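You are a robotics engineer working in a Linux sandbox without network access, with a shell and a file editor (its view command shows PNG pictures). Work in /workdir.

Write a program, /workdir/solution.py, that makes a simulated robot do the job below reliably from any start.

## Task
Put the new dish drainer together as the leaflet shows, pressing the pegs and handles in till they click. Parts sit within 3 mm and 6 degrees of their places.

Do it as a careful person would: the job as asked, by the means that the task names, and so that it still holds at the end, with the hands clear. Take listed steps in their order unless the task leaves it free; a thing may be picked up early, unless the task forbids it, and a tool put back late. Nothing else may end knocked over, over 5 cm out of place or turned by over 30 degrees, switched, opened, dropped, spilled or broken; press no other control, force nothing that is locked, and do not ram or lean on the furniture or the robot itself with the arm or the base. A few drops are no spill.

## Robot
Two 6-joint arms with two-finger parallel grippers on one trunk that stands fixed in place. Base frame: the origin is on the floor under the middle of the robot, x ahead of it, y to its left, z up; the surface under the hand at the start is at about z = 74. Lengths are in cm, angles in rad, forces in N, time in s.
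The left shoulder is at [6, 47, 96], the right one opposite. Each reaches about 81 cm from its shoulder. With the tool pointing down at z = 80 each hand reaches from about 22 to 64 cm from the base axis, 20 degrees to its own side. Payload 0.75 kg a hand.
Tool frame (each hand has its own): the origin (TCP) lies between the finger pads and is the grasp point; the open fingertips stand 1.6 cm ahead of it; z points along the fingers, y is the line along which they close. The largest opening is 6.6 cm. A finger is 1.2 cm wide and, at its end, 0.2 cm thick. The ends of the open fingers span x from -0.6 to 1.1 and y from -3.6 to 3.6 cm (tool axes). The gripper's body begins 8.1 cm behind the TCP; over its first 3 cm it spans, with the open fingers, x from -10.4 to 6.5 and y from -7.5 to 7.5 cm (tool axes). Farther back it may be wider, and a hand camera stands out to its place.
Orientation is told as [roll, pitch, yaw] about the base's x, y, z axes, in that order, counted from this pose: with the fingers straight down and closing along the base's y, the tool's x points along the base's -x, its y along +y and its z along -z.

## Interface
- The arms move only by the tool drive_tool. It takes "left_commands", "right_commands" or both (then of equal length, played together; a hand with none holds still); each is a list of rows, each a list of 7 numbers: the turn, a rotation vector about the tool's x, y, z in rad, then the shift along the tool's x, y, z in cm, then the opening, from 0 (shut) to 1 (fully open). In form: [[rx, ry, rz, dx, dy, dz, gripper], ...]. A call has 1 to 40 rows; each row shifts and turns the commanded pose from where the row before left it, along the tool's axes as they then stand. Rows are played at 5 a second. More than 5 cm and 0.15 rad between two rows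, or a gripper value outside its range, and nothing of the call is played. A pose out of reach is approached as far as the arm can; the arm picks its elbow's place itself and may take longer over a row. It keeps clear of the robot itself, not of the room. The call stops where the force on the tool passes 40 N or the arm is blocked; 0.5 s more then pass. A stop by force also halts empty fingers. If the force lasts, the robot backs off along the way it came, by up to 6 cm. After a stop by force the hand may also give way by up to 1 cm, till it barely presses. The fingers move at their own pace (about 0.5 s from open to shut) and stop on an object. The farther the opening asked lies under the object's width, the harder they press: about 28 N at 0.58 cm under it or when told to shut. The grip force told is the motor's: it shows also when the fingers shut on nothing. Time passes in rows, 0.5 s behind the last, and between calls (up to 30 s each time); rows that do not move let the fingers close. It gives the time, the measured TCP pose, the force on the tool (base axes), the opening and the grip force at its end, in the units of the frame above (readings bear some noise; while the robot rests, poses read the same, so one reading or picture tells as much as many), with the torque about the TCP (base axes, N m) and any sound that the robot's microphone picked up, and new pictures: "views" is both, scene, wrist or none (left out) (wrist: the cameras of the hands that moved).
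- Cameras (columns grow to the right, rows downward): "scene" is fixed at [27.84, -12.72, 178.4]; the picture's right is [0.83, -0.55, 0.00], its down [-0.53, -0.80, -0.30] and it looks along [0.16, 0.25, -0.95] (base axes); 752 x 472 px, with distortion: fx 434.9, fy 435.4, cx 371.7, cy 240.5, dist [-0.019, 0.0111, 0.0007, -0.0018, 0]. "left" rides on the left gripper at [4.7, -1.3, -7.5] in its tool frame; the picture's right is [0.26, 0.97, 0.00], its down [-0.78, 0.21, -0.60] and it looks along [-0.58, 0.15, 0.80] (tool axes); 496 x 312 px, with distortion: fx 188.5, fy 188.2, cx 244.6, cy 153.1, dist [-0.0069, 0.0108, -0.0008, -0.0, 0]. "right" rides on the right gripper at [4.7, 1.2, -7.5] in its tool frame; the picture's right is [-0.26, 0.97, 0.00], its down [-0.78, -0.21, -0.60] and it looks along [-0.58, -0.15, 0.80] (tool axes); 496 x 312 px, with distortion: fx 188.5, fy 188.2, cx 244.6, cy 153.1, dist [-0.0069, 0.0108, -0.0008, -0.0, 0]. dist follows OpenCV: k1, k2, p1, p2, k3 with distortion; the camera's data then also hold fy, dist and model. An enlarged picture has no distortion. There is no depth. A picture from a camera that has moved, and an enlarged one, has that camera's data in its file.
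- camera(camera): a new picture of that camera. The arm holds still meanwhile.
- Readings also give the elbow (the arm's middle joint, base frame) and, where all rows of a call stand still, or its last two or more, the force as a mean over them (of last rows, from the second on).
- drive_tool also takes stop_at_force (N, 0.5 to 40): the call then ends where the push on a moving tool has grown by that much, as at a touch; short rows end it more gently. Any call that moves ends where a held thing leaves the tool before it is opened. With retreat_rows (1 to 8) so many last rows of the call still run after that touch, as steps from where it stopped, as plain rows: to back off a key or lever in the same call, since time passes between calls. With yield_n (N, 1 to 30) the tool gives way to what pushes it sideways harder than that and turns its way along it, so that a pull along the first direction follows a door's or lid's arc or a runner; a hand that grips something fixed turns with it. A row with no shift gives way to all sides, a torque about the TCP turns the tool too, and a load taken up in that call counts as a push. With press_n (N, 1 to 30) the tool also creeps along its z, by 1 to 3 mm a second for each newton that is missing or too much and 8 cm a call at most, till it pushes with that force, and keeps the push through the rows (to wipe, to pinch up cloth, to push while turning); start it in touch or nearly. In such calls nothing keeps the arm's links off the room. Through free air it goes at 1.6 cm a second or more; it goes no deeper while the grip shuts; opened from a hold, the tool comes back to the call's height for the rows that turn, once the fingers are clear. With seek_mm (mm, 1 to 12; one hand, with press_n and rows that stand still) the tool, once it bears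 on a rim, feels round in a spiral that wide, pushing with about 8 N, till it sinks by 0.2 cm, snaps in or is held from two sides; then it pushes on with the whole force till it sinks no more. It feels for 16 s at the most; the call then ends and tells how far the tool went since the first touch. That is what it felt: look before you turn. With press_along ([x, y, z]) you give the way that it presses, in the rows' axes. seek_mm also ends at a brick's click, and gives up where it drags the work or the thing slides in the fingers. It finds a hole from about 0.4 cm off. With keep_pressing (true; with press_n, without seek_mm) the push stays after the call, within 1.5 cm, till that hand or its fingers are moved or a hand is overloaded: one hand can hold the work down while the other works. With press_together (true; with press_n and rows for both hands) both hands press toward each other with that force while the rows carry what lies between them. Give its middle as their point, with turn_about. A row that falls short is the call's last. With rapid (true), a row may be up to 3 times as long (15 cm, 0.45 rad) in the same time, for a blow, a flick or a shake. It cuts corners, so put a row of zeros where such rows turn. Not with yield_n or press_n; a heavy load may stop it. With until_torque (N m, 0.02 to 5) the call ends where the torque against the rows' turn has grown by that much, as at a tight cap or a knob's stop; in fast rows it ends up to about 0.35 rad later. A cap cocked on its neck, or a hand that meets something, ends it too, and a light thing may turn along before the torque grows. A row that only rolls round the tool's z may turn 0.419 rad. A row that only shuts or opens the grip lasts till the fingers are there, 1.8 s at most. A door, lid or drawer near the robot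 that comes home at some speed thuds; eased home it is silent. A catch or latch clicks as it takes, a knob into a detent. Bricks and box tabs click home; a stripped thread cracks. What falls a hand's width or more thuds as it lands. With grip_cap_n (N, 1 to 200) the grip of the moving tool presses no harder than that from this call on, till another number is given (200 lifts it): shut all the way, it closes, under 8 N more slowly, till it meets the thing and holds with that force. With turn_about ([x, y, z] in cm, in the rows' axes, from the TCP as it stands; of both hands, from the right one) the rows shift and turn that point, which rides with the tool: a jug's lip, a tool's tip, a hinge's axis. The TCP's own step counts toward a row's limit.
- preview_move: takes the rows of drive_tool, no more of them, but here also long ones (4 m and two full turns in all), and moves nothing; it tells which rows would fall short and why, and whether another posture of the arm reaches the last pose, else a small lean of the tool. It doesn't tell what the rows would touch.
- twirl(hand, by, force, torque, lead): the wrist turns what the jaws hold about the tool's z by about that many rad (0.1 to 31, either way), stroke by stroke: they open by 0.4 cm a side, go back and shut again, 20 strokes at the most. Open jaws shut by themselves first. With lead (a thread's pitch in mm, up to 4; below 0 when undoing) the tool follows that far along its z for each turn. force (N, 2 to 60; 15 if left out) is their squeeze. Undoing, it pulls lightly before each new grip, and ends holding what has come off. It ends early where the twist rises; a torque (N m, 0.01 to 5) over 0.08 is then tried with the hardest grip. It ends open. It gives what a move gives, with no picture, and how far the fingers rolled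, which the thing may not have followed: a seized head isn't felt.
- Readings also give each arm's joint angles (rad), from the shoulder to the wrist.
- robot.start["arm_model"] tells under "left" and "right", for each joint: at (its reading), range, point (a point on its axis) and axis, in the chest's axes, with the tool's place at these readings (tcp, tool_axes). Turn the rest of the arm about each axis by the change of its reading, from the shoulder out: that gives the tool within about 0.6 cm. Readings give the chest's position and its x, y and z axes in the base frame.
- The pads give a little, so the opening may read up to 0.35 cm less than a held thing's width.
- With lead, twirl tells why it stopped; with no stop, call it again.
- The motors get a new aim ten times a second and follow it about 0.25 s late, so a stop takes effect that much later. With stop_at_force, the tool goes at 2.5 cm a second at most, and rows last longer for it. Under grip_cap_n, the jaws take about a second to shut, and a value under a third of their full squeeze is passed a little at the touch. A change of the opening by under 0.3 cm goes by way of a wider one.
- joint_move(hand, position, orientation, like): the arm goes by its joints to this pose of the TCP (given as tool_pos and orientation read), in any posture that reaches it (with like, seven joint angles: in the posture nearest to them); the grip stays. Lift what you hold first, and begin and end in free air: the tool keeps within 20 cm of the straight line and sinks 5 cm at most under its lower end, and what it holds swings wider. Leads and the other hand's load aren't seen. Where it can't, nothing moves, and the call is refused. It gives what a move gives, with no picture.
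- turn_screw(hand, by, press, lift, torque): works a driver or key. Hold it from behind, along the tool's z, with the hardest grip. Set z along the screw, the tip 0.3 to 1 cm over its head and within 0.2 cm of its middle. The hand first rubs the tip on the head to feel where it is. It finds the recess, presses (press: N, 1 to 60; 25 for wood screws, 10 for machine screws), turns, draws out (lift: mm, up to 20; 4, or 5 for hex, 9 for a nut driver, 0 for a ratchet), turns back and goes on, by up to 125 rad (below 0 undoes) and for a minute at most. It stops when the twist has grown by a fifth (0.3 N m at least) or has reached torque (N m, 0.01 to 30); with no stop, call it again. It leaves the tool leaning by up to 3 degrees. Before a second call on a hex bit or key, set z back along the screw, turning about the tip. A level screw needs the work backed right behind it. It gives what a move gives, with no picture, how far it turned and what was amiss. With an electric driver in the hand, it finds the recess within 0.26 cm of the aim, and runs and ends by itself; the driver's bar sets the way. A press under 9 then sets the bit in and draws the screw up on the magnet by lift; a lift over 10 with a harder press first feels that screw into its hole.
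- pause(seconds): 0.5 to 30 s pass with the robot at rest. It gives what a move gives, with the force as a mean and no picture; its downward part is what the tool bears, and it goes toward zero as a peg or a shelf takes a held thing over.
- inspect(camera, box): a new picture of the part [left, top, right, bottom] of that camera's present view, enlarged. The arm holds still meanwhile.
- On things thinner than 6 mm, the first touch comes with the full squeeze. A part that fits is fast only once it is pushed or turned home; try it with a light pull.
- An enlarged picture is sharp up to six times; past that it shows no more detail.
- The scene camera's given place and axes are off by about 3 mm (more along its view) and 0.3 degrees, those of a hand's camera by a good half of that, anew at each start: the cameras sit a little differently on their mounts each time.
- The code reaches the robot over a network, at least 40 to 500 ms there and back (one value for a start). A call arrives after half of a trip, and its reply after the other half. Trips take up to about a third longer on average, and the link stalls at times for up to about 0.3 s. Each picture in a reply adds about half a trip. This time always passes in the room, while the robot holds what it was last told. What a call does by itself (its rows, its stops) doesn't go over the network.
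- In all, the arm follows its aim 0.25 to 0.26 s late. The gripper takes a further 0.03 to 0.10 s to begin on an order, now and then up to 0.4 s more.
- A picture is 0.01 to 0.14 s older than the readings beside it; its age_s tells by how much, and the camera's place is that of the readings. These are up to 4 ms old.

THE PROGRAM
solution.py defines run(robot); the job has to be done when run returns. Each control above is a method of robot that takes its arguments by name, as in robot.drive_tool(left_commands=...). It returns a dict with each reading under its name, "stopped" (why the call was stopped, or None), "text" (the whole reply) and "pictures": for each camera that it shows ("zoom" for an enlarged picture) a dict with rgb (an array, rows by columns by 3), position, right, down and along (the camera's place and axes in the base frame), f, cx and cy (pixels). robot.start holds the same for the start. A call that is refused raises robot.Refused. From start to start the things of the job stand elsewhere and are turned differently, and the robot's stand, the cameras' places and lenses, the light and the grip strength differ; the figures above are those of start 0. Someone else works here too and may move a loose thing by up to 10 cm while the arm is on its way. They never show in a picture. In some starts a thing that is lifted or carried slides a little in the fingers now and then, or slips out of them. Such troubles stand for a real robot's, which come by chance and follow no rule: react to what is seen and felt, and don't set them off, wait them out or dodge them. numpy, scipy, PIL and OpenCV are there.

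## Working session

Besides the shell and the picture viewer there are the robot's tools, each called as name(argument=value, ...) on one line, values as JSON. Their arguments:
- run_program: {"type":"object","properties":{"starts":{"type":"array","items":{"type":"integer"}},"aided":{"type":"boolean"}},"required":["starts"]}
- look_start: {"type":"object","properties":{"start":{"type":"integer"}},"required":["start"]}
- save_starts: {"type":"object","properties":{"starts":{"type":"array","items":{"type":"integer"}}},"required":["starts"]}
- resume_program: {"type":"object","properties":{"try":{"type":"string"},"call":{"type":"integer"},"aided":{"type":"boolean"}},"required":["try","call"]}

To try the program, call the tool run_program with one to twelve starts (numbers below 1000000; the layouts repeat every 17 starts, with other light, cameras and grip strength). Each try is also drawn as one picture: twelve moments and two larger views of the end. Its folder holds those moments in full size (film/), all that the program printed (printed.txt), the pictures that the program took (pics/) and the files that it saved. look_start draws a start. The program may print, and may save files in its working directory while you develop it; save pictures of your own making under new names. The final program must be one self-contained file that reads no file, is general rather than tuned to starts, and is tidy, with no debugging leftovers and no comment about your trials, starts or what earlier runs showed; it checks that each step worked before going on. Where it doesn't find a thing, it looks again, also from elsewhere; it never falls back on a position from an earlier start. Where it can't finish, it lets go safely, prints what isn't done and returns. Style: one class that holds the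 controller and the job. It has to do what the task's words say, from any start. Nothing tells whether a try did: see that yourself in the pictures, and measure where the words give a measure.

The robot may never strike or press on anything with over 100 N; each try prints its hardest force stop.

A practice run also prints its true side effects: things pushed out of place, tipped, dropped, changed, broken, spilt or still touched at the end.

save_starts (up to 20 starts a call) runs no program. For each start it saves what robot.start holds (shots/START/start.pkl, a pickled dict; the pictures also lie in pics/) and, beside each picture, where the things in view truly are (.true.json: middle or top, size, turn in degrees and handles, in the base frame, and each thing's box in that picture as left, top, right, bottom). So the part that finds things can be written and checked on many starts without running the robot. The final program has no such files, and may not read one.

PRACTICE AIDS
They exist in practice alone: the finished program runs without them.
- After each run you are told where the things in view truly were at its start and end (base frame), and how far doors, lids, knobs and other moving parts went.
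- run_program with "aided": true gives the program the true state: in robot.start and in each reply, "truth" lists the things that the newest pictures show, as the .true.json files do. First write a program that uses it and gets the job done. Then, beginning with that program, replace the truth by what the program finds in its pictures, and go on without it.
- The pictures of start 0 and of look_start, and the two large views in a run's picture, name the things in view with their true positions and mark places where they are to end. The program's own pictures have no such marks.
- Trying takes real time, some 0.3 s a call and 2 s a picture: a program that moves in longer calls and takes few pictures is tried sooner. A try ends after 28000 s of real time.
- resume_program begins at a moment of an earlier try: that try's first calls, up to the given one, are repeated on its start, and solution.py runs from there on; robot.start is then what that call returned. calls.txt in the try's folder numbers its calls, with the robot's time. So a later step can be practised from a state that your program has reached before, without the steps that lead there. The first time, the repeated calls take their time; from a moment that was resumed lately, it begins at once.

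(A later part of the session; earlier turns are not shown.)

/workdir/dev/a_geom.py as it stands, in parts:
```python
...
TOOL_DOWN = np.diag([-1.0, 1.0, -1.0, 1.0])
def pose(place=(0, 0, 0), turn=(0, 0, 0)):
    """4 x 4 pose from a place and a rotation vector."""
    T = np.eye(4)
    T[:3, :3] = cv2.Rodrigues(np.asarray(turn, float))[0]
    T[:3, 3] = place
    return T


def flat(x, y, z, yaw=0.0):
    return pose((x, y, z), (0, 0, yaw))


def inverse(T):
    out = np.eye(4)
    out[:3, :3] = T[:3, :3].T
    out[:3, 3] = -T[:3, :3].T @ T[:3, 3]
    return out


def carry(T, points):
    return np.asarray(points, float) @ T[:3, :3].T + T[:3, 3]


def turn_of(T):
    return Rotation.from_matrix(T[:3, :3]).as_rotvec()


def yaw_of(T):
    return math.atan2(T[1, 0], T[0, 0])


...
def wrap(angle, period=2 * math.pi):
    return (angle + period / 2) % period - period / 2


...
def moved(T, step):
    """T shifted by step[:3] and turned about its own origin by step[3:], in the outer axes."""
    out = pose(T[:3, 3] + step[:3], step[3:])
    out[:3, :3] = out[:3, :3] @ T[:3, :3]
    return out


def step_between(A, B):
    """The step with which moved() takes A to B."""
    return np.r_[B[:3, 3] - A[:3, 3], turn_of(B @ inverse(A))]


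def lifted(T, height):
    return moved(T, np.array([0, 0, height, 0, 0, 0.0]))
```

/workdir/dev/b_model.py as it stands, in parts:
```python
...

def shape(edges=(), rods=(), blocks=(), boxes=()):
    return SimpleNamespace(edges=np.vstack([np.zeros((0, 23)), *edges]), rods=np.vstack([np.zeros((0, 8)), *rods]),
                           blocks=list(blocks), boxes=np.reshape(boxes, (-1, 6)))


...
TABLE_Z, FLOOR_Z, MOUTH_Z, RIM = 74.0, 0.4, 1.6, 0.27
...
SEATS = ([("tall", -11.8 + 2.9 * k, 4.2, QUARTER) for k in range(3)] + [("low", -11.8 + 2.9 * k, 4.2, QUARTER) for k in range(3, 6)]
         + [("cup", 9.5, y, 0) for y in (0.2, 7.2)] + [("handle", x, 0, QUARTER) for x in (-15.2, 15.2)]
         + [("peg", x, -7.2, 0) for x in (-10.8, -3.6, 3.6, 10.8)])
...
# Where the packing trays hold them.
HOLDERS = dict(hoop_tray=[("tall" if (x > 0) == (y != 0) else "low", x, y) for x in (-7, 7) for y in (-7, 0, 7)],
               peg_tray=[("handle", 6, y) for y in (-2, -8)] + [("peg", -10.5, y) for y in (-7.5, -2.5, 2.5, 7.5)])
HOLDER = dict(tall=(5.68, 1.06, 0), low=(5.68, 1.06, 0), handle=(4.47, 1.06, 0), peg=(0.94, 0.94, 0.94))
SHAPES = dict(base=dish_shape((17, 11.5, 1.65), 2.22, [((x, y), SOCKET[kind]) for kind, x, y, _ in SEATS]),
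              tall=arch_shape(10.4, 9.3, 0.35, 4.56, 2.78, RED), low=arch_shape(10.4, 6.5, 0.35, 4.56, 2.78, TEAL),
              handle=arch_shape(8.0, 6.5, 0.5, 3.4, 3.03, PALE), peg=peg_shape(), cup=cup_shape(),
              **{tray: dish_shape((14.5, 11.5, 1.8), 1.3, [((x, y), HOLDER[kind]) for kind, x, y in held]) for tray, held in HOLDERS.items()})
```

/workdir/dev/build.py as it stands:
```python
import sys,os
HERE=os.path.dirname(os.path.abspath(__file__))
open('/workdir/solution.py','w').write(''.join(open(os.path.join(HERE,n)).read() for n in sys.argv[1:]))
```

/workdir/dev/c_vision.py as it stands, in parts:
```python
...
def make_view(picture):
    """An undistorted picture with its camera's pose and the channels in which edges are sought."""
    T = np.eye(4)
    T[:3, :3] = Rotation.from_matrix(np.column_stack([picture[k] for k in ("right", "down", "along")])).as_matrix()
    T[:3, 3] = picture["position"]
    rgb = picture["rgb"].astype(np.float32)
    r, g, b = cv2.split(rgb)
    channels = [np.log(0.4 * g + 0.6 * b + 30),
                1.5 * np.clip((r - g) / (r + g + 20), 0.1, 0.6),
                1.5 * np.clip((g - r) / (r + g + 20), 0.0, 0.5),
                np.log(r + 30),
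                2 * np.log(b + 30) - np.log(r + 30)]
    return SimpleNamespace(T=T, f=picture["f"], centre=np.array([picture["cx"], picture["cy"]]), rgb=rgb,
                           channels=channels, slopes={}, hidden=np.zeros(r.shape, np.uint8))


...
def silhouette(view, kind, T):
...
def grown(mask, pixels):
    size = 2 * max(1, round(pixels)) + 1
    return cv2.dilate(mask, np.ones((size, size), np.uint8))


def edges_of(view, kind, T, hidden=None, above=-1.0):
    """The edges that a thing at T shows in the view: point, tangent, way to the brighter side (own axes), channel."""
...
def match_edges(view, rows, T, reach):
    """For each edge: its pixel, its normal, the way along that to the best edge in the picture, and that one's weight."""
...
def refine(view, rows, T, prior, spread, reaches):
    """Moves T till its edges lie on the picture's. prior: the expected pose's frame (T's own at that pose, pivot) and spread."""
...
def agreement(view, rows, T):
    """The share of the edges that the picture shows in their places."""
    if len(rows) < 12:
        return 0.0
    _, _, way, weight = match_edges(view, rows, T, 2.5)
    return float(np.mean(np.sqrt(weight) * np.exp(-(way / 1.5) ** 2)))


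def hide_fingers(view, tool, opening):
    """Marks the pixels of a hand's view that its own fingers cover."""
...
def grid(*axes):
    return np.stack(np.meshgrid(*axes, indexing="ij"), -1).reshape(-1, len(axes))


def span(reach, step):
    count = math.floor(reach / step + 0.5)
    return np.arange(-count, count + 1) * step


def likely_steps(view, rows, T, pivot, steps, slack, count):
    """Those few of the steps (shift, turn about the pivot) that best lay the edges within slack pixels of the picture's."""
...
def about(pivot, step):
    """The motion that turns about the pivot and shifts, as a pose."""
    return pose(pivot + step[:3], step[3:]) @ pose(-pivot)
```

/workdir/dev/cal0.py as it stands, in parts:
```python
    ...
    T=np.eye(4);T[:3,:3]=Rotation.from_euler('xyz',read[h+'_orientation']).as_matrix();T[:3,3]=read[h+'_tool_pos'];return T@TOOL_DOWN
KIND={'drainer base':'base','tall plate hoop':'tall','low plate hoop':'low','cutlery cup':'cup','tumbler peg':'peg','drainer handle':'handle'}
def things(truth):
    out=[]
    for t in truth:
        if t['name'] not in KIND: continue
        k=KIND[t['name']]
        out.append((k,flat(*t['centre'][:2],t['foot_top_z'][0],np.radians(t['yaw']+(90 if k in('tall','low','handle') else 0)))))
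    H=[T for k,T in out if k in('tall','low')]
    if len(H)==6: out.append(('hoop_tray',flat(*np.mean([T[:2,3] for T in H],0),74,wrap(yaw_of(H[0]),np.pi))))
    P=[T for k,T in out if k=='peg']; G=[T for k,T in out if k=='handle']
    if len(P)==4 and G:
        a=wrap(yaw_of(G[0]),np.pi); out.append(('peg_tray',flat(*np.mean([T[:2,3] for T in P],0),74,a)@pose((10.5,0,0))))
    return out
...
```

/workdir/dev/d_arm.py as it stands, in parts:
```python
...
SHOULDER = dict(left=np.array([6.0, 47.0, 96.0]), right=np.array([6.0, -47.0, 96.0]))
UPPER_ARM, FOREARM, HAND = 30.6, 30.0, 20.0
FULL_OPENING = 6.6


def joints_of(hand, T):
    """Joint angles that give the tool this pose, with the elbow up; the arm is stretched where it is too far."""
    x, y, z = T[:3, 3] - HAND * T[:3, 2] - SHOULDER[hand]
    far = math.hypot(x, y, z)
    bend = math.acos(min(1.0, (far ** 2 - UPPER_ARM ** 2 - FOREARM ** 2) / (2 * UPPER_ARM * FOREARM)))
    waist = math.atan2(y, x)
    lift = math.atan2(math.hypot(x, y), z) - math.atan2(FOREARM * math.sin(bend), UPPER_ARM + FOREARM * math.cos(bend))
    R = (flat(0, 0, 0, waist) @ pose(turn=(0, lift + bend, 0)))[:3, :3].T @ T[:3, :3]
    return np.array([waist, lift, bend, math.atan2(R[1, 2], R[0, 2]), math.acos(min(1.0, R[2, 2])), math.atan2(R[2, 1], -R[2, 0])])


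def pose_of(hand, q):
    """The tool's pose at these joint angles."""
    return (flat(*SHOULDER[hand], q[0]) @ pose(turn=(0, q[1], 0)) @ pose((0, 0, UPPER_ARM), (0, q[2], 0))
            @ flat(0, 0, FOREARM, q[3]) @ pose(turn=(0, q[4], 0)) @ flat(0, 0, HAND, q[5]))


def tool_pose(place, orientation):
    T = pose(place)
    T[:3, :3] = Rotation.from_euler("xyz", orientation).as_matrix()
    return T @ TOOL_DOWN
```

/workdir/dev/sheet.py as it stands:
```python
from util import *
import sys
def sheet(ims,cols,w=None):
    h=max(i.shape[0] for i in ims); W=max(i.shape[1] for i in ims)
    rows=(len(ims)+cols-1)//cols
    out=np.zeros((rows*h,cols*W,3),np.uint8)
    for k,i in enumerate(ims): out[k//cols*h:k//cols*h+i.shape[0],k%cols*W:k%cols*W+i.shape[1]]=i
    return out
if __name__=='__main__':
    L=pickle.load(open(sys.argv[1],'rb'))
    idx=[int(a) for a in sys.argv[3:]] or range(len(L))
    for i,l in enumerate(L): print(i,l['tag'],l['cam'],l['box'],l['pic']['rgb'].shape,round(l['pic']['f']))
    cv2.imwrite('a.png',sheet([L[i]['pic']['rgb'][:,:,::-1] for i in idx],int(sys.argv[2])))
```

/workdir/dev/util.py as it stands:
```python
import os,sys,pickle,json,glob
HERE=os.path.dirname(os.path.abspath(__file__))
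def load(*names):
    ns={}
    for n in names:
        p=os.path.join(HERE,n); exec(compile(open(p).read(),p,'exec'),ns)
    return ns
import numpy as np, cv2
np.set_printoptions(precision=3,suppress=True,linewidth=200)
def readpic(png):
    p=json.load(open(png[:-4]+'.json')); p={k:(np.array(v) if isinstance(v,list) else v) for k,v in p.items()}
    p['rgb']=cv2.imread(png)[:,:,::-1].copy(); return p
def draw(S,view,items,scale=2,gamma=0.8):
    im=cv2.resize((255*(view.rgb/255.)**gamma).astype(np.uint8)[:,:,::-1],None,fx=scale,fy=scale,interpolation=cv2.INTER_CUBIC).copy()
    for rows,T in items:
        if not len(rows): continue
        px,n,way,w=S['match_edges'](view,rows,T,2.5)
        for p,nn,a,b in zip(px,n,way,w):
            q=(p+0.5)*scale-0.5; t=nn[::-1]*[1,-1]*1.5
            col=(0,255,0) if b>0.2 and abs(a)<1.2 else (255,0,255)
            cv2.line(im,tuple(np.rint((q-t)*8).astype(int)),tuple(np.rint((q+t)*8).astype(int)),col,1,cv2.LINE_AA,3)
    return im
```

```bash
cd /workdir; cat > dev/t3.py <<'E'
from util import *
S=load('a_geom.py','d_arm.py'); globals().update(S)
L=pickle.load(open('runs/010_start9/hys.pkl','rb'))
for h in('left','right'):
    A=[l for l in L if l[0]==h]; q0=A[0][2]
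    print(h,q0,A[0][4])
    for i,l in enumerate(A):
        j=np.array(l[4])[[0,1,3,4,5,6]]*([-1,1,1,-1,1,-1] if h=='left' else [1,1,1,-1,1,1])+[0,.1974,-.1974,0,0,0]
        P=pose_of(h,l[3]);Pj=pose_of(h,j);Pc=pose_of(h,l[2])
        if h=='left' and (i<14 or i>50): print('%3d'%l[1],np.round((j-l[2])*1000,1),step_between(Pj,P)*[10,10,10,1e3,1e3,1e3],(P-Pc)[:3,3]*10)
L=pickle.load(open('runs/010_start9/log.pkl','rb'))
for l in L[:11]:
    h=l['cam'];p=l['pic'];T=np.eye(4);T[:3,:3]=np.c_[p['right'],p['down'],p['along']];T[:3,3]=p['position']
    X=inverse(tool_pose(l['read'][h+'_tool_pos'],l['read'][h+'_orientation']))@T
    j=np.array(l['read']['left_joint angles'])[[0,1,3,4,5,6]]*[-1,1,1,-1,1,-1]+[0,.1974,-.1974,0,0,0]
    Y=inverse(pose_of(h,j))@T
    print(X[:3,3],turn_of(X),Y[:3,3],turn_of(Y))
print(p['right'],p['position'],{k:v for k,v in p.items() if k!='rgb'})
E
python dev/t3.py
```

```text
left [-0.715  0.795  1.095  0.     1.251 -0.015] [0.717, 0.593, 0.0, 1.281, 0.002, 1.258, 0.019]
  0 [ -1.9  -4.8 -11.6  -2.    6.8  -3.9] [-0.728  0.188  0.175  0.425  0.367  0.385] [ 0.2 -2.4  5.9]
  1 [-2.1 -2.8 -9.6 -6.   4.8  2.1] [ 0.168  0.19   0.828 -0.246 -1.662  1.388] [ 0.302 -2.84   4.951]
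  2 [-3.3 -2.8 -8.6 -6.   0.8 -1.9] [-0.129  0.543  0.471 -0.228 -0.319  0.611] [ 0.012 -3.284  4.281]
  3 [-0.5 -1.8 -9.6 -9.   1.8  3.1] [-0.081 -0.218  0.527 -0.805 -1.166 -1.099] [ 0.631 -3.432  4.09 ]
  4 [ -1.7   0.2 -12.6  -6.    4.8  -0.9] [-0.448 -0.061  0.284 -0.633 -0.008 -1.042] [ 0.359 -3.385  3.679]
  5 [ -0.9   5.2 -12.6  -6.    7.8  -4.9] [-0.205  0.112  0.633  0.956 -0.079  0.996] [ 0.095 -2.24   1.547]
  6 [ -2.1   3.2 -15.6  -7.    5.8  -1.9] [-0.28   0.117  0.406  0.586 -1.258  0.81 ] [ 0.639 -3.8    3.094]
  7 [-2.3  1.2 -7.6 -9.  -1.2 -2.9] [ 0.005  0.39   0.426 -0.581 -1.665  1.469] [-0.008 -3.362  1.821]
  8 [ -3.5   2.2 -10.6  -4.    6.8  -0.9] [-0.113  0.238  0.31  -1.524  0.13   0.899] [-0.448 -2.728  2.127]
  9 [ -2.7   0.2 -10.6  -6.    2.8  -1.9] [-0.503  0.306  0.202  0.038  1.248  1.44 ] [-0.079 -3.297  2.912]
 10 [ -1.9   2.2 -13.6  -7.    3.8   5.1] [-0.267  0.523  0.26   0.001  0.76   2.149] [ 0.697 -3.268  2.776]
 11 [-3.1  0.2 -9.6 -6.  -0.2  1.1] [-0.172  0.613  0.073  0.311  0.23   1.485] [ 0.381 -3.342  2.42 ]
 12 [  0.7   1.2 -12.6 -10.   -0.2   0.1] [ 0.015  0.829  0.453  0.633 -0.189  1.326] [ 1.873 -2.819  3.042]
 11 [ 1.9  3.2 -7.6 -4.   4.8  4.1] [ 0.183  0.512  0.54   0.758 -0.412 -0.189] [ 1.081 -0.042  1.02 ]
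  3 [ -0.5   3.2 -13.6  -7.    7.8   1.1] [ 0.194 -0.089  0.78  -2.062 -2.713 -0.528] [ 0.831 -2.732  2.99 ]
  2 [  0.7   5.2 -10.6  -3.    9.8   5.1] [-0.108  0.273  0.589 -0.753 -1.201 -0.519] [ 0.312 -0.384  0.981]
  1 [ 1.9  7.2 -7.6 -1.  11.8  4.1] [-0.661 -0.077  0.499  0.407  0.457 -1.104] [-0.698  0.96  -0.949]
  0 [ 1.1  9.2 -4.6  2.  10.8 -0.9] [-0.037  0.381  0.618 -0.993 -0.962  0.608] [-0.6  2.1 -2.7]
  1 [-0.1  7.2 -7.6 -6.   2.8  2.1] [-0.342  0.28   0.728 -1.079 -0.952  1.386] [-0.298 -1.34  -0.749]
  2 [ -1.3   5.2 -12.6  -8.   11.8  -2.9] [-0.073  0.277  0.223  0.444 -2.221  0.959] [-0.788 -1.984  1.181]
  3 [ -2.5   3.2 -15.6  -3.    7.8   0.1] [-0.001  0.579  0.215 -2.126 -0.005  2.693] [ 0.931 -2.632  2.99 ]
  4 [ -1.7   1.2 -14.6  -6.    1.8  -3.9] [-0.386  0.165  0.242  0.738  0.166  1.961] [ 1.259 -3.885  3.679]
 -6 [ 3.3 21.2  1.4  3.   9.8  4.1] [-0.151  0.27   0.136 -0.328  0.022  0.112] [ -1.622   4.539 -11.235]
 -6 [ 3.3 21.2 -0.6  3.   9.8  4.1] [-0.49  -0.146  0.056 -0.264 -0.032  0.112] [ -1.522   3.739 -10.735]
  6 [ -1.1   3.2 -24.6  -8.    7.8  -1.9] [-0.107  0.667  0.619  0.485 -1.152  1.505] [ 2.739 -4.5    5.794]
  6 [ -1.1   3.2 -20.6  -7.    7.8   0.1] [-0.131  0.548  0.517 -0.814 -1.4    1.824] [ 1.939 -3.7    4.594]
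  6 [  0.9   4.2 -17.6  -7.    9.8   0.1] [-0.122  0.191 -0.185  1.402 -2.015 -0.311] [ 1.539 -2.4    2.594]
right [ 0.823  1.025  0.676  0.     1.441 -0.077] [0.826, 0.846, 0.0, 0.862, 0.003, 1.447, -0.077]
[ 4.696 -1.211 -7.5  ] [-0.543 -0.418  1.264] [ 4.759 -1.246 -7.521] [-0.543 -0.417  1.264]
[ 4.688 -1.23  -7.5  ] [-0.545 -0.419  1.264] [ 4.722 -1.253 -7.535] [-0.546 -0.419  1.264]
[ 4.689 -1.231 -7.512] [-0.546 -0.418  1.266] [ 4.744 -1.178 -7.55 ] [-0.546 -0.417  1.265]
[ 4.653 -1.302 -7.496] [-0.549 -0.42   1.264] [ 4.697 -1.339 -7.493] [-0.547 -0.42   1.264]
[ 4.679 -1.232 -7.505] [-0.544 -0.418  1.265] [ 4.742 -1.245 -7.537] [-0.544 -0.418  1.264]
[ 4.71  -1.255 -7.49 ] [-0.544 -0.419  1.265] [ 4.732 -1.284 -7.533] [-0.544 -0.421  1.265]
[ 4.672 -1.226 -7.486] [-0.545 -0.42   1.264] [ 4.729 -1.199 -7.546] [-0.545 -0.419  1.262]
[ 4.725 -1.244 -7.528] [-0.544 -0.416  1.265] [ 4.758 -1.248 -7.521] [-0.542 -0.415  1.263]
[ 4.659 -1.219 -7.497] [-0.544 -0.418  1.266] [ 4.705 -1.17  -7.491] [-0.546 -0.418  1.263]
[ 4.651 -1.319 -7.488] [-0.544 -0.424  1.262] [ 4.689 -1.293 -7.543] [-0.545 -0.425  1.261]
[ 4.723 -1.219 -7.527] [-0.544 -0.419  1.264] [ 4.753 -1.26  -7.531] [-0.544 -0.419  1.264]
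[ 0.406  0.913 -0.026] [39.65 15.28 95.52] {'position': array([39.65, 15.28, 95.52]), 'right': array([ 0.406,  0.913, -0.026]), 'down': array([ 0.73 , -0.307,  0.61 ]), 'along': array([ 0.549, -0.267, -0.792]), 'f': 315.6, 'cx': 242.3, 'cy': 256.2, 'age_s': 0.028}
```

```bash
cd /workdir; python - <<'E'
p='dev/d_arm.py'; s=open(p).read()
s=s.replace("FULL_OPENING = 6.6\n","FULL_OPENING = 6.6\n# Half the way that a joint's aim must go before the joint turns back, in rad.\nPLAY = np.array([0.0020, 0.0100, 0.0040, 0.0030, 0.0025, 0.0025])\n")
s=s.replace("bend = math.acos(min(1.0,","bend = math.acos(min(0.985,")
s+='''def bearing(hand, T):
    x, y, _ = T[:3, 3] - SHOULDER[hand]
    return math.atan2(y, x)


def line(hand, A, B, pace):
    """Poses from A (left out) straight to B, turning the way that the wrist can."""
    ends = []
    for T in (A, B):
        angles = Rotation.from_matrix((T @ TOOL_DOWN)[:3, :3]).as_euler("xyz")
        angles[2] = bearing(hand, T) + wrap(angles[2] - bearing(hand, T))
        ends.append(np.r_[T[:3, 3], angles])
    way = ends[1] - ends[0]
    count = max(1, math.ceil(np.linalg.norm(way[:3]) / pace), math.ceil(np.linalg.norm(way[3:]) / (0.03 * pace)))
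    return [tool_pose(*np.split(ends[0] + way * k / count, 2)) for k in range(1, count + 1)]


def rows_through(aims, openings):
    """The rows of drive_tool that lead from the first aim through the others."""
    rows = []
    for A, B, opening in zip(aims, aims[1:], openings):
        step = inverse(A) @ B
        count = max(1, math.ceil(np.linalg.norm(step[:3, 3]) / 4.9), math.ceil(np.linalg.norm(turn_of(step)) / 0.145))
        turn, shift = turn_of(step) / count, step[:3, 3] / count
        for k in range(count):
            rows.append([*turn.tolist(), *(shift @ pose(turn=k * turn)[:3, :3]).tolist(), min(1.0, max(0.0, opening / FULL_OPENING))])
    return rows


def clearance(tool, opening, balls):
    """The gap between the hand and the nearest of these balls (centre, radius)."""
    if not len(balls):
        return 9.0
    x, y, z = ((balls[:, :3] - tool[:3, 3]) @ tool[:3, :3]).T
    out, back, wide = np.abs(y) - opening / 2, 1.6 - z, np.abs(x - 0.25)
    pieces = [(-back, -out, 0.93 * (out - 0.2 - 0.39 * back), 0.95 * (wide - 0.6 - 0.34 * back), wide - 2.7, out - 4.4),
              (z + 4.1, wide - 2.7, -out, out - 4.4),
              (z + 6.5, wide - 3.0, np.abs(y) - 7.5),
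              (z + 6.4, np.abs(x - 4.7) - 2.0, np.abs(y) - 3.4),
              (z + 8.1, x - 6.5, -10.4 - x, np.abs(y) - 7.5)]
    return float(min((np.max(piece, axis=0) - balls[:, 3]).min() for piece in pieces))


'''
open(p,'w').write(s)
p='dev/b_model.py'; s=open(p).read()
s=s.replace('''def shape(edges=(), rods=(), blocks=(), boxes=()):
    return SimpleNamespace(edges=np.vstack([np.zeros((0, 23)), *edges]), rods=np.vstack([np.zeros((0, 8)), *rods]),
                           blocks=list(blocks), boxes=np.reshape(boxes, (-1, 6)))
''','''def shape(edges, rods=(), blocks=(), boxes=()):
    """edges and rods show in pictures, blocks and boxes hide what lies behind them, balls are kept clear of."""
    edges, rods = np.vstack(edges), np.vstack([np.zeros((0, 8)), *rods])
    high = edges[edges[:, 2] > 5, :3][::3]
    balls = np.vstack([rods[::2, [0, 1, 2, 6]], np.column_stack([high, np.zeros(len(high))])])
    return SimpleNamespace(edges=edges, rods=rods, blocks=list(blocks), boxes=np.reshape(boxes, (-1, 6)), balls=balls)
''')
open(p,'w').write(s)
p='dev/c_vision.py'; s=open(p).read()
s+='''def scene_edges(view, things, others=()):
    """The edges of several things (kind, pose, height above which it shows) in the base frame, as far as nothing hides them."""
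    eye, rows = view.T[:3, 3], []
    covers = [(np.linalg.norm(T[:3, 3] - eye), silhouette(view, kind, T)) for kind, T, _ in [*things, *others]]
    for k, (kind, T, above) in enumerate(things):
        hidden = np.zeros_like(view.hidden)
        for j, (far, cover) in enumerate(covers):
            if j != k and (far < covers[k][0] or not SHAPES[kind].blocks):
                hidden |= cover
        mine = edges_of(view, kind, T, hidden, above)
        mine[:, :9] = (mine[:, :9].reshape(-1, 3) @ T[:3, :3].T).reshape(-1, 9)
        mine[:, :3] += T[:3, 3]
        rows.append(mine)
    return np.vstack(rows)


def register(view, things, others, frame, spread, steps=None, slack=4):
    """The motion that lays the things on the view, and how well. It is a small one in the frame, or near one of the steps."""
    still, pivot = np.eye(4), frame[:3, 3]
    rows = scene_edges(view, things, others)
    if len(rows) < 12:
        return still, 0.0
    tries = [still]
    if steps is not None:
        tries += [about(pivot, step) for step in likely_steps(view, rows, still, pivot, steps, slack, 4)]
    tries = [refine(view, rows, E, (still, frame), spread, (10, 7, 5, 3)) for E in tries]
    E = max(tries, key=lambda E: agreement(view, rows, E))
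    camera, view.T = view.T, inverse(E) @ view.T
    rows = scene_edges(view, things, others)
    view.T = camera
    E = refine(view, rows, E, (still, frame), spread, (4, 3, 2, 2))
    view.fits.append((rows, E))
    return E, agreement(view, rows, E)


'''
s=s.replace("slopes={}, hidden","slopes={}, fits=[], hidden")
open(p,'w').write(s)
E
cat > dev/f_job.py <<'E'
# ---------------------------------------------------------------- grasps

# Per kind: height of the grip on the part, its width there, the opening to come with and the one to let go with.
GRIP = dict(tall=(8.95, 0.7, 2.8, 1.3), low=(6.15, 0.7, 2.8, 1.2), handle=(6.0, 1.0, 3.0, 1.5), peg=(7.6, 1.36, 3.4, 2.4), cup=(7.8, 5.2, 6.6, 6.0))
CARRY_Z = TABLE_Z + 11.3
WRIST_BOX = [90, 0, 406, 199]


def grasp(kind, turn, lean, roll):
    """The tool's pose in the frame of the part. It leans with its camera's side down, and grips toward that side then."""
    shift = 0.0 if kind == "peg" else -2.4 * lean
    return (flat(0, 0, GRIP[kind][0], turn) @ pose((shift, 0, 0), (roll, 0, 0)) @ pose(turn=(0, -lean, 0))
            @ TOOL_DOWN @ pose((-0.25, 0, -0.7)))


def strain(hand, T):
    """Below 1 where the arm reaches this pose with room to spare."""
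    q = joints_of(hand, T)
    far = np.linalg.norm(T[:3, 3] - HAND * T[:3, 2] - SHOULDER[hand])
    return max((far - 54) / 5, (abs(q[5]) - 2.3) / 0.5, (abs(q[3]) - 0.9) / 0.5, (0.8 - q[4]) / 0.4, (q[4] - 1.85) / 0.25, 0)


class Trouble(Exception):
    """A step did not work out."""


class DrainerJob:
    def __init__(self, robot):
        self.robot, self.state = robot, robot.start
        self.arms = {}
        for hand in SHOULDER:
            read = self.read(hand)
            self.arms[hand] = SimpleNamespace(aim=read, opening=FULL_OPENING, sag=np.zeros(6), side=np.zeros(6), skew=np.zeros(6), skews={},
                                              mount=inverse(read) @ make_view(robot.start["pictures"][hand]).T)
        self.dishes, self.parts = {}, []

    # ------------------------------------------------------------ moving

    def read(self, hand):
        return tool_pose(self.state[hand + "_tool_pos"], self.state[hand + "_orientation"])

    def skewed(self, hand, T, sign=1):
        """From a pose as the motors read it to the true one, or back."""
        turn = flat(0, 0, 0, bearing(hand, T))[:3, :3]
        return moved(T, sign * (self.arms[hand].skew.reshape(2, 3) @ turn.T).ravel())

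    def tool(self, hand):
        return self.skewed(hand, self.read(hand))

    def drive(self, hand, aims, **options):
        """Plays the aims; False if the arm was stopped on the way."""
        arm = self.arms[hand]
        rows = rows_through([arm.aim, *aims], [arm.opening] * len(aims))
        for first in range(0, len(rows), 40):
            self.state = self.robot.drive_tool(**{hand + "_commands": rows[first:first + 40]}, views="none", **options)
            if self.state["stopped"]:
                arm.aim, arm.sag, arm.side = self.read(hand), np.zeros(6), np.zeros(6)
                return False
        arm.aim = aims[-1]
        return True

    def go(self, hand, *targets, opening=None, pace=3.5, rest=0, **options):
        """Moves the tool on straight lines through true poses, taking up the play of the joints."""
        arm = self.arms[hand]
        arm.opening = arm.opening if opening is None else opening
        corners = [self.read(hand)] + [self.skewed(hand, T, -1) for T in targets]
        q = before = joints_of(hand, corners[0])
        aims = []
        for A, B in zip(corners, corners[1:]):
            for T in line(hand, A, B, pace):
                goal = joints_of(hand, T)
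                turning = np.abs(goal - q) > 0.0012
                arm.side, q = np.where(turning, np.sign(goal - q), arm.side), np.where(turning, goal, q)
                aims.append(pose_of(hand, goal - arm.sag + PLAY * arm.side))
        done = self.drive(hand, aims + aims[-1:] * rest, **options)
        if done:
            arm.sag = joints_of(hand, self.read(hand)) - joints_of(hand, arm.aim) + PLAY * arm.side
        return done

    def settle(self, hand, target, point=(0, 0, 0), within=0.08):
        """Moves to the target till this point of the tool is right across, and near enough in height."""
        for _ in range(5):
            self.go(hand, target, pace=2.0, rest=1)
            miss = carry(self.tool(hand), point) - carry(target, point)
            self.note("settle", miss, step_between(target, self.tool(hand))[3:])
            if math.hypot(*miss[:2]) < within and abs(miss[2]) < 0.25:
                return True
        return False

    def set_opening(self, hand, opening):
        self.arms[hand].opening = opening
        self.drive(hand, [self.arms[hand].aim] * 3)
        return self.state[hand + "_opening"]

    def park(self, hand):
        side = math.copysign(1, SHOULDER[hand][1])
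        self.go(hand, tool_pose((25, side * 25, 106), (0, 0, -side * 0.7)), tool_pose((12, side * 20, 106), (0, 0, -side * 1.2)))

    # ------------------------------------------------------------ seeing

    def place_of(self, part):
        return self.dishes[part.host] @ part.at if part.host else part.at

    def wrist_view(self, hand):
        view = make_view(self.robot.inspect(camera=hand, box=WRIST_BOX)["pictures"]["zoom"])
        view.read = view.T @ inverse(self.arms[hand].mount)
        view.tool = self.skewed(hand, view.read)
        view.T = view.tool @ self.arms[hand].mount
        hide_fingers(view, view.tool, self.state[hand + "_opening"])
        return view

    def group(self, host):
        return [(host, self.dishes[host], -1)] + [(p.kind, self.place_of(p), 1.15) for p in self.parts if p.host == host]

    def locate_hand(self, hand, view, things, wide):
        """Finds how the hand truly stands from where its camera sees these things."""
        steps = grid([0], [0], [0], span(0.14, 0.014), span(0.14, 0.014), span(0.12, 0.03)) if wide else None
        E, score = register(view, things, (), pose(view.T[:3, 3]), [1.5, 1.5, 1.0, 0.06, 0.06, 0.06], steps)
        if score > 0.4:
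            view.tool, view.T = inverse(E) @ view.tool, inverse(E) @ view.T
            turn = flat(0, 0, 0, bearing(hand, view.read))[:3, :3]
            self.arms[hand].skew = (step_between(view.read, view.tool).reshape(2, 3) @ turn).ravel()
        self.note("hand", things[0][0], score, self.arms[hand].skew, view=view)
        return score > 0.4

    def locate_held(self, hand, view, part):
        """Finds how the part lies in the fingers, and hides it from later searches."""
        T = view.tool @ part.at
        E, score = register(view, [(part.kind, T, -1)], (), view.tool @ pose((0.25, 0, 0.7)), [0.4, 0.15, 0.3, 0.05, 0.05, 0.02])
        self.note("held", score, step_between(part.at, inverse(view.tool) @ E @ T))
        if score > 0.3:
            part.at = inverse(view.tool) @ E @ T
        view.hidden |= grown(silhouette(view, part.kind, view.tool @ part.at), 3)
        return score > 0.3

    # ------------------------------------------------------------ handling

    def balls(self, but=None):
        rows = [np.column_stack([carry(self.place_of(p), SHAPES[p.kind].balls[:, :3]), SHAPES[p.kind].balls[:, 3]])
                for p in self.parts if p is not but and p.host not in SHOULDER]
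        return np.vstack(rows)

    def choose(self, hand, part, seat):
        """The best grasp for this part and seat: its cost, the grasp, and the part's pose on the base."""
        kind, source, balls = part.kind, self.place_of(part), self.balls(part)
        count = dict(peg=12, cup=4).get(kind, 2)
        turns = np.arange(count) * 2 * math.pi / count
        options = []
        for lean in (0, 0.2, 0.38, 0.52):
            for roll in (0, -0.12, 0.12) if count == 2 else (0,):
                def cost(T, opening):
                    high = self.skewed(hand, lifted(T, CARRY_Z - TABLE_Z - FLOOR_Z), -1)
                    return strain(hand, high) ** 4 + (max(0, 1.2 - clearance(T, opening, balls)) / 0.9) ** 2
                picks = [(cost(source @ grasp(kind, t, lean, roll), GRIP[kind][2]), t) for t in turns]
                puts = [(cost(self.dishes["base"] @ seat @ grasp(kind, t, lean, roll), GRIP[kind][3]), t) for t in turns]
                (a, pick), (b, put) = min(picks), min(puts)
                options.append((a + b + lean + abs(roll), (pick, lean, roll), put - pick))
        total, numbers, turn = min(options)
        self.note("choose", kind, total, numbers, turn)
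        return total, grasp(kind, *numbers), seat @ flat(0, 0, 0, turn)

    def pick(self, hand, part, G):
        kind = part.kind
        T = self.place_of(part) @ G
        above = lifted(T, CARRY_Z + 1.6 - T[2, 3])
        here = self.tool(hand)
        self.go(hand, lifted(here, max(0, above[2, 3] - here[2, 3])), above, opening=GRIP[kind][2], rest=1)
        for wide in (True, False):
            view = self.wrist_view(hand)
            things = self.group(part.host) if part.host else [(kind, part.at, -1)]
            if not self.locate_hand(hand, view, things, wide):
                raise Trouble("not seen")
            P = self.place_of(part)
            E, score = register(view, [(kind, P, 1.15)], (), P, [0.1, 0.1, 0.02, 0.02, 0.02, 0.02])
            self.note("part", score, step_between(P, E @ P))
            T = E @ P @ G
            if wide:
                self.settle(hand, lifted(T, 2.2 if kind != "cup" else 3.5), within=0.15)
        self.settle(hand, T, within=0.1)
        width = self.set_opening(hand, 0)
        self.note("grip", width, self.state[hand + "_grip_force"])
        part.host, part.at = hand, inverse(self.tool(hand)) @ E @ P
        T = self.tool(hand)
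        self.go(hand, lifted(T, 2.0), pace=0.8)
        self.go(hand, lifted(T, CARRY_Z - TABLE_Z - FLOOR_Z))
        view = self.wrist_view(hand)
        self.locate_held(hand, view, part)
        self.note("lifted", self.state[hand + "_opening"], view=view)

    def insert(self, hand, part, seat):
        def target(height):
            return lifted(self.dishes["base"] @ seat, height) @ inverse(part.at)
        self.go(hand, target(CARRY_Z - TABLE_Z - FLOOR_Z), rest=1)
        for height in (2.6, 1.6, None):
            view = self.wrist_view(hand)
            self.locate_held(hand, view, part)
            if not self.locate_hand(hand, view, self.group("base"), height == 2.6):
                raise Trouble("base not seen")
            self.note("off", step_between(self.dishes["base"] @ seat, view.tool @ part.at))
            if height:
                self.settle(hand, target(height), part.at[:3, 3], 0.15 if height > 2 else 0.06)
        for height in (0.6, -0.4):
            self.go(hand, target(height), pace=0.4, rest=1)
            self.note("down", step_between(self.dishes["base"] @ seat, self.tool(hand) @ part.at), self.state[hand + "_force"])
        view = self.wrist_view(hand)
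        self.locate_held(hand, view, part)
        self.locate_hand(hand, view, self.group("base"), False)
        self.note("seated", step_between(self.dishes["base"] @ seat, view.tool @ part.at))

    def release(self, hand, part, seat):
        self.arms[hand].sag[:] = 0
        self.set_opening(hand, GRIP[part.kind][3])
        part.host, part.at = "base", seat
        T = self.tool(hand)
        self.go(hand, lifted(T, 2.0), pace=1.0)
        self.go(hand, lifted(T, CARRY_Z + 1.6 - T[2, 3]))

E
cat > dev/g_dev.py <<'E'
import pickle
np.set_printoptions(precision=2, suppress=True, linewidth=200)
LOG = open("log.txt", "w"); VIEWS = []
def _note(self, *a, view=None):
    def f(x):
        if isinstance(x, np.ndarray) and x.shape == (6,): return "[%.2f %.2f %.2f | %.1f %.1f %.1f]" % (*x[:3], *np.degrees(x[3:]))
        if isinstance(x, float): return "%.2f" % x
        if isinstance(x, tuple): return "(" + " ".join(map(f, x)) + ")"
        return str(x)
    tag = ""
    if view is not None:
        tag = "#%d" % len(VIEWS); VIEWS.append(1)
        raw = view.rgb.astype(np.uint8)[:, :, ::-1]
        im = cv2.resize(raw, None, fx=2, fy=2, interpolation=cv2.INTER_CUBIC)
        for px, n, way, w in view.drawn:
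            for p, nn, aa, b in zip(px, n, way, w):
                q = (p + 0.5) * 2 - 0.5; t = nn[::-1] * [1, -1] * 1.2
                cv2.line(im, tuple(np.rint((q - t) * 8).astype(int)), tuple(np.rint((q + t) * 8).astype(int)), (0, 255, 0) if b > 0.2 and abs(aa) < 1.2 else (255, 0, 255), 1, cv2.LINE_AA, 3)
        cv2.putText(im, tag + " " + str(a[0]), (5, im.shape[0] - 8), 0, 0.8, (0, 255, 255), 2)
        cv2.imwrite("v%03d.jpg" % (len(VIEWS) - 1), im)
    print("%.0f" % self.state["time"], *map(f, a), tag, file=LOG, flush=True)
DrainerJob.note = _note
_mv = make_view
def make_view(p):
    v = _mv(p); v.drawn = []; return v
_reg = register
def register(view, *a, **k):
    n = len(view.fits); out = _reg(view, *a, **k)
    for rows, E in view.fits[n:]:
        if len(rows): view.drawn.append(match_edges(view, rows, E, 2.5))
    return out
KIND = {'drainer base': 'base', 'tall plate hoop': 'tall', 'low plate hoop': 'low', 'cutlery cup': 'cup', 'tumbler peg': 'peg', 'drainer handle': 'handle'}
def true_things(truth):
    return [(KIND[t['name']], flat(*t['centre'][:2], t['foot_top_z'][0], np.radians(t['yaw'] + (90 if KIND[t['name']] in ('tall', 'low', 'handle') else 0)))) for t in truth if t['name'] in KIND]
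def true_survey(job):
    W = true_things(job.robot.camera(camera='scene')['truth'])
    job.dishes['base'] = [T for k, T in W if k == 'base'][0]
    H = [T for k, T in W if k in ('tall', 'low')]; P = [T for k, T in W if k == 'peg']; G = [T for k, T in W if k == 'handle']
    job.dishes['hoop_tray'] = flat(*np.mean([T[:2, 3] for T in H], 0), 74, wrap(yaw_of(H[0]), np.pi))
    job.dishes['peg_tray'] = flat(*np.mean([T[:2, 3] for T in P], 0), 74, wrap(yaw_of(G[0]), np.pi)) @ pose((10.5, 0, 0))
    job.parts = [SimpleNamespace(kind=k, host=t, at=flat(x, y, FLOOR_Z)) for t in HOLDERS for k, x, y in HOLDERS[t]]
    job.parts += [SimpleNamespace(kind='cup', host=None, at=T) for k, T in W if k == 'cup']
E
cat > dev/x2.py <<'E'
def run(robot):
    job=DrainerJob(robot)
    for h in SHOULDER: job.park(h)
    true_survey(job)
    for i in (2,3,4):
        kind,x,y,t=SEATS[i]; seat=flat(x,y,FLOOR_Z,t); hand='left'
        opts=[(job.choose(hand,p,seat),p) for p in job.parts if p.kind==kind and p.host!='base']
        (c,G,seat),part=min(opts,key=lambda o:o[0][0])
        if c>4: continue
        job.pick(hand,part,G); job.insert(hand,part,seat); job.release(hand,part,seat)
    job.park('left')
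E
cat > dev/mk.sh <<'E'
cd /workdir; python dev/build.py a_geom.py b_model.py c_vision.py d_arm.py $(ls dev | grep '^e_.*py$') f_job.py g_dev.py $1 && python -c "import ast;ast.parse(open('solution.py').read())"; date
E
cat > dev/vs.py <<'E'
from sheet import *
d=sys.argv[1]; cols=int(sys.argv[2]); sc=float(sys.argv[3])
ims=[cv2.resize(cv2.imread(f'{d}/v{int(a):03d}.jpg'),None,fx=sc,fy=sc,interpolation=cv2.INTER_AREA) for a in sys.argv[4:]]
cv2.imwrite('/workdir/a.png',sheet(ims,cols))
E
sh dev/mk.sh x2.py
```

```text
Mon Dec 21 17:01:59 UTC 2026
```

run_program(starts=[9], aided=true)

```text
start 9: the program crashed; ended at 82 s after 67 calls; force stops 0; side effects: drainer hoop is still touched; picture: runs/011_start9/film.png
truly, at the start (base frame, cm): drainer base middle [48.3, 4.7, 75.2], turned -86.0 degrees; tall plate hoop middle [55.1, 44.0, 79.1], turned -95.0 degrees; tall plate hoop middle [40.6, 38.1, 79.1], turned -95.0 degrees; tall plate hoop middle [54.0, 30.0, 79.1], turned -95.0 degrees; low plate hoop middle [41.2, 45.1, 77.7], turned -95.0 degrees; low plate hoop middle [54.5, 37.0, 77.7], turned -95.0 degrees; low plate hoop middle [40.0, 31.2, 77.7], turned -95.0 degrees; cutlery cup middle [29.9, -5.2, 78.7], turned 101.0 degrees; cutlery cup middle [39.7, -44.3, 78.7], turned 19.0 degrees; tumbler peg middle [35.0, -19.0, 79.1], turned 90.0 degrees; tumbler peg middle [35.0, -24.0, 79.1], turned 90.0 degrees; tumbler peg middle [35.0, -29.0, 79.1], turned 90.0 degrees; tumbler peg middle [35.0, -34.0, 79.1], turned 90.0 degrees; drainer handle middle [51.5, -28.5, 77.6], turned -90.0 degrees; drainer handle middle [51.5, -34.5, 77.6], turned -90.0 degrees; peg packing tray middle [45.5, -26.5, 74.8], turned -90.0 degrees
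truly, at the end (base frame, cm): drainer base middle [48.3, 4.7, 75.2], turned -86.0 degrees; tall plate hoop middle [55.1, 44.0, 79.1], turned -95.0 degrees; tall plate hoop middle [40.6, 38.2, 79.1], turned -95.0 degrees; tall plate hoop middle [52.4, 11.4, 79.8], turned -86.0 degrees; low plate hoop middle [52.2, 2.6, 89.6], turned -88.0 degrees; low plate hoop middle [54.5, 37.0, 77.7], turned -95.0 degrees; low plate hoop middle [52.1, 9.5, 78.1], turned -86.0 degrees; cutlery cup middle [29.9, -5.2, 78.7], turned 101.0 degrees; cutlery cup middle [39.7, -44.3, 78.7], turned 19.0 degrees; tumbler peg middle [35.0, -19.0, 79.1], turned 90.0 degrees; tumbler peg middle [35.0, -24.0, 79.1], turned 90.0 degrees; tumbler peg middle [35.0, -29.0, 79.1], turned 90.0 degrees; tumbler peg middle [35.0, -34.0, 79.1], turned 90.0 degrees; drainer handle middle [51.5, -28.5, 77.6], turned -90.0 degrees; drainer handle middle [51.5, -34.5, 77.6], turned -90.0 degrees; drainer leaflet middle [75.7, 10.2, 87.3], turned -92.0 degrees
Traceback (most recent call last):
  File "solution.py", line 817, in run
    job.pick(hand,part,G); job.insert(hand,part,seat); job.release(hand,part,seat)
                           ~~~~~~~~~~^^^^^^^^^^^^^^^^
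  File "solution.py", line 746, in insert
    raise Trouble("base not seen")
<run_path>.Trouble: base not seen
```

```bash
cd /workdir; cat $(ls -d runs/* | tail -1)/log.txt
```

```text
6 choose tall 0.39 (0.00 0.38 0) 0.00 
6 choose tall 0.39 (0.00 0.38 0) 0.00 
6 choose tall 0.39 (0.00 0.38 0) 0.00 
10 hand hoop_tray 0.82 [0.11 -0.56 0.47 | -1.5 -3.5 2.0] #0
10 part 0.80 [-0.03 -0.06 0.00 | -0.5 0.1 -0.1] 
12 settle [-0.02 -0.09  0.13] [-0.   -0.01 -0.  ] 
12 hand hoop_tray 0.81 [0.11 -0.53 0.42 | -1.4 -3.6 2.0] #1
12 part 0.89 [-0.03 -0.07 -0.00 | -0.5 -0.0 -0.0] 
14 settle [0.08 0.   0.15] [ 0. -0.  0.] 
16 grip 0.65 32.80 
18 held 0.95 [0.12 0.03 0.06 | -1.2 0.8 0.5] 
18 lifted 0.65 #2
20 held 0.95 [-0.04 0.01 0.03 | -0.0 -0.3 0.1] 
20 hand base 0.74 [0.26 -0.83 0.08 | -1.1 -3.9 1.4] #3
20 off [0.12 -0.71 11.04 | 0.0 -1.5 -0.9] 
23 settle [0.31 0.06 0.43] [0. 0. 0.] 
24 settle [-0.14  0.15 -0.36] [0.01 0.   0.  ] 
25 settle [-0.16  0.06 -0.33] [-0.    0.01 -0.  ] 
26 settle [-0.01  0.1  -0.18] [ 0.01 -0.   -0.  ] 
26 held 0.91 [0.00 -0.01 0.01 | 0.0 -0.1 0.0] 
26 hand base 0.79 [0.15 -0.91 0.03 | -1.2 -4.1 1.4] #4
26 off [-0.14 0.09 2.37 | 0.1 -0.4 -0.2] 
27 settle [ 0.11 -0.28  0.58] [-0.01 -0.01  0.01] 
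28 settle [0.19 0.03 0.05] [ 0.   -0.   -0.01] 
29 settle [ 0.01  0.05 -0.15] [ 0.  0. -0.] 
29 held 0.92 [0.01 -0.01 -0.00 | 0.0 -0.0 0.1] 
29 hand base 0.79 [0.16 -0.91 0.02 | -1.2 -4.1 1.4] #5
29 off [-0.01 0.08 1.41 | 0.1 0.0 -0.1] 
31 down [0.17 0.03 0.93 | 0.0 -0.5 0.2] [1.0, -1.1, 1.7] 
33 down [-0.07 -0.37 0.18 | -0.2 -0.3 -0.3] [-4.1, 2.8, 7.9] 
33 held 0.87 [-0.38 0.29 0.10 | -1.7 -1.1 0.6] 
33 hand base 0.78 [0.17 -0.94 -0.00 | -1.3 -4.0 1.4] #6
33 seated [0.26 -0.06 0.17 | 1.7 -1.3 -0.1] 
37 choose low 1.22 (0.00 0.52 0.12) 0.00 
37 choose low 1.59 (0.00 0.52 0.12) 0.00 
37 choose low 1.58 (0.00 0.52 0.12) 0.00 
39 hand hoop_tray 0.73 [-0.10 -1.20 0.28 | -3.0 -3.2 0.8] #7
39 part 0.73 [-0.01 0.01 -0.00 | 0.0 -0.0 0.3] 
41 settle [ 0.1  -0.15 -0.12] [ 0. -0. -0.] 
42 settle [ 0.14 -0.18 -0.04] [ 0. -0. -0.] 
43 settle [ 0.02 -0.08 -0.03] [ 0. -0.  0.] 
43 hand hoop_tray 0.69 [-0.33 -1.39 0.04 | -3.6 -2.4 0.7] #8
43 part 0.82 [-0.01 0.00 -0.00 | -0.0 -0.0 0.1] 
45 settle [ 0.01  0.04 -0.01] [-0.   -0.01  0.01] 
46 grip 0.64 32.80 
49 held 0.61 [-0.06 0.13 0.06 | -0.8 -0.1 1.0] 
49 lifted 0.64 #9
51 held 0.79 [-0.31 0.03 0.20 | -1.8 -1.1 -0.6] 
51 hand base 0.68 [0.36 -1.01 -0.04 | -1.4 -3.7 0.7] #10
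51 off [1.19 -0.27 10.87 | 2.5 -3.5 1.6] 
54 settle [0.21 0.19 0.33] [-0. -0.  0.] 
55 settle [-0.04  0.03 -0.12] [ 0. -0.  0.] 
55 held 0.92 [0.03 -0.03 0.09 | 0.3 -0.2 0.9] 
55 hand base 0.67 [0.11 -1.10 -0.10 | -1.6 -4.1 0.7] #11
55 off [-0.29 0.05 2.31 | -0.2 -0.5 -0.8] 
56 settle [-0.01  0.16 -0.08] [ 0.  0. -0.] 
57 settle [ 0.07  0.06 -0.01] [ 0. -0.  0.] 
58 settle [-0.04 -0.01 -0.06] [-0.  0.  0.] 
58 held 0.80 [-0.05 0.05 0.07 | -0.4 -0.6 -0.2] 
58 hand base 0.66 [0.12 -1.08 -0.10 | -1.5 -4.1 0.8] #12
58 off [0.02 0.06 1.53 | 0.3 -0.5 0.4] 
60 down [0.09 -0.22 0.85 | 0.0 -0.4 -0.1] [0.6, -0.9, 1.6] 
62 down [0.41 -0.48 0.68 | -0.6 -1.1 -0.4] [-0.9, -0.2, 11.7] 
62 held 0.95 [-0.12 0.14 0.04 | -0.8 -0.2 0.6] 
62 hand base 0.64 [0.11 -1.15 -0.09 | -1.6 -4.1 0.8] #13
62 seated [0.43 -0.39 0.71 | 0.4 -1.2 -0.6] 
66 choose low 0.86 (0.00 0.52 -0.12) 0.00 
66 choose low 1.15 (0.00 0.52 -0.12) 0.00 
69 hand hoop_tray 0.63 [0.03 0.76 0.56 | 0.3 -2.8 3.4] #14
69 part 0.67 [-0.01 -0.08 0.00 | -0.7 -0.1 -0.1] 
72 settle [-0.07 -0.33 -0.22] [-0.01  0.01 -0.01] 
73 settle [-0.04  0.13 -0.  ] [-0.  0.  0.] 
73 hand hoop_tray 0.50 [-0.43 1.20 0.61 | -0.0 -2.2 3.8] #15
73 part 0.67 [-0.00 0.01 0.00 | 0.1 -0.0 0.2] 
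74 settle [ 0.07 -0.04 -0.04] [-0. -0. -0.] 
76 grip 0.49 32.60 
78 held 0.45 [-0.03 -0.02 0.04 | -0.7 -0.6 -0.8] 
78 lifted 0.49 #16
82 held 0.40 [-0.01 0.02 0.01 | -0.3 -0.2 -0.2] 
82 hand base 0.39 [-0.43 1.20 0.61 | -0.0 -2.2 3.8] #17
```

```bash
cd /workdir; python dev/vs.py runs/011_start9 3 0.6 1 2 3 5 6 8 9 12 13 15 16 17
```

```text
(no output)
```

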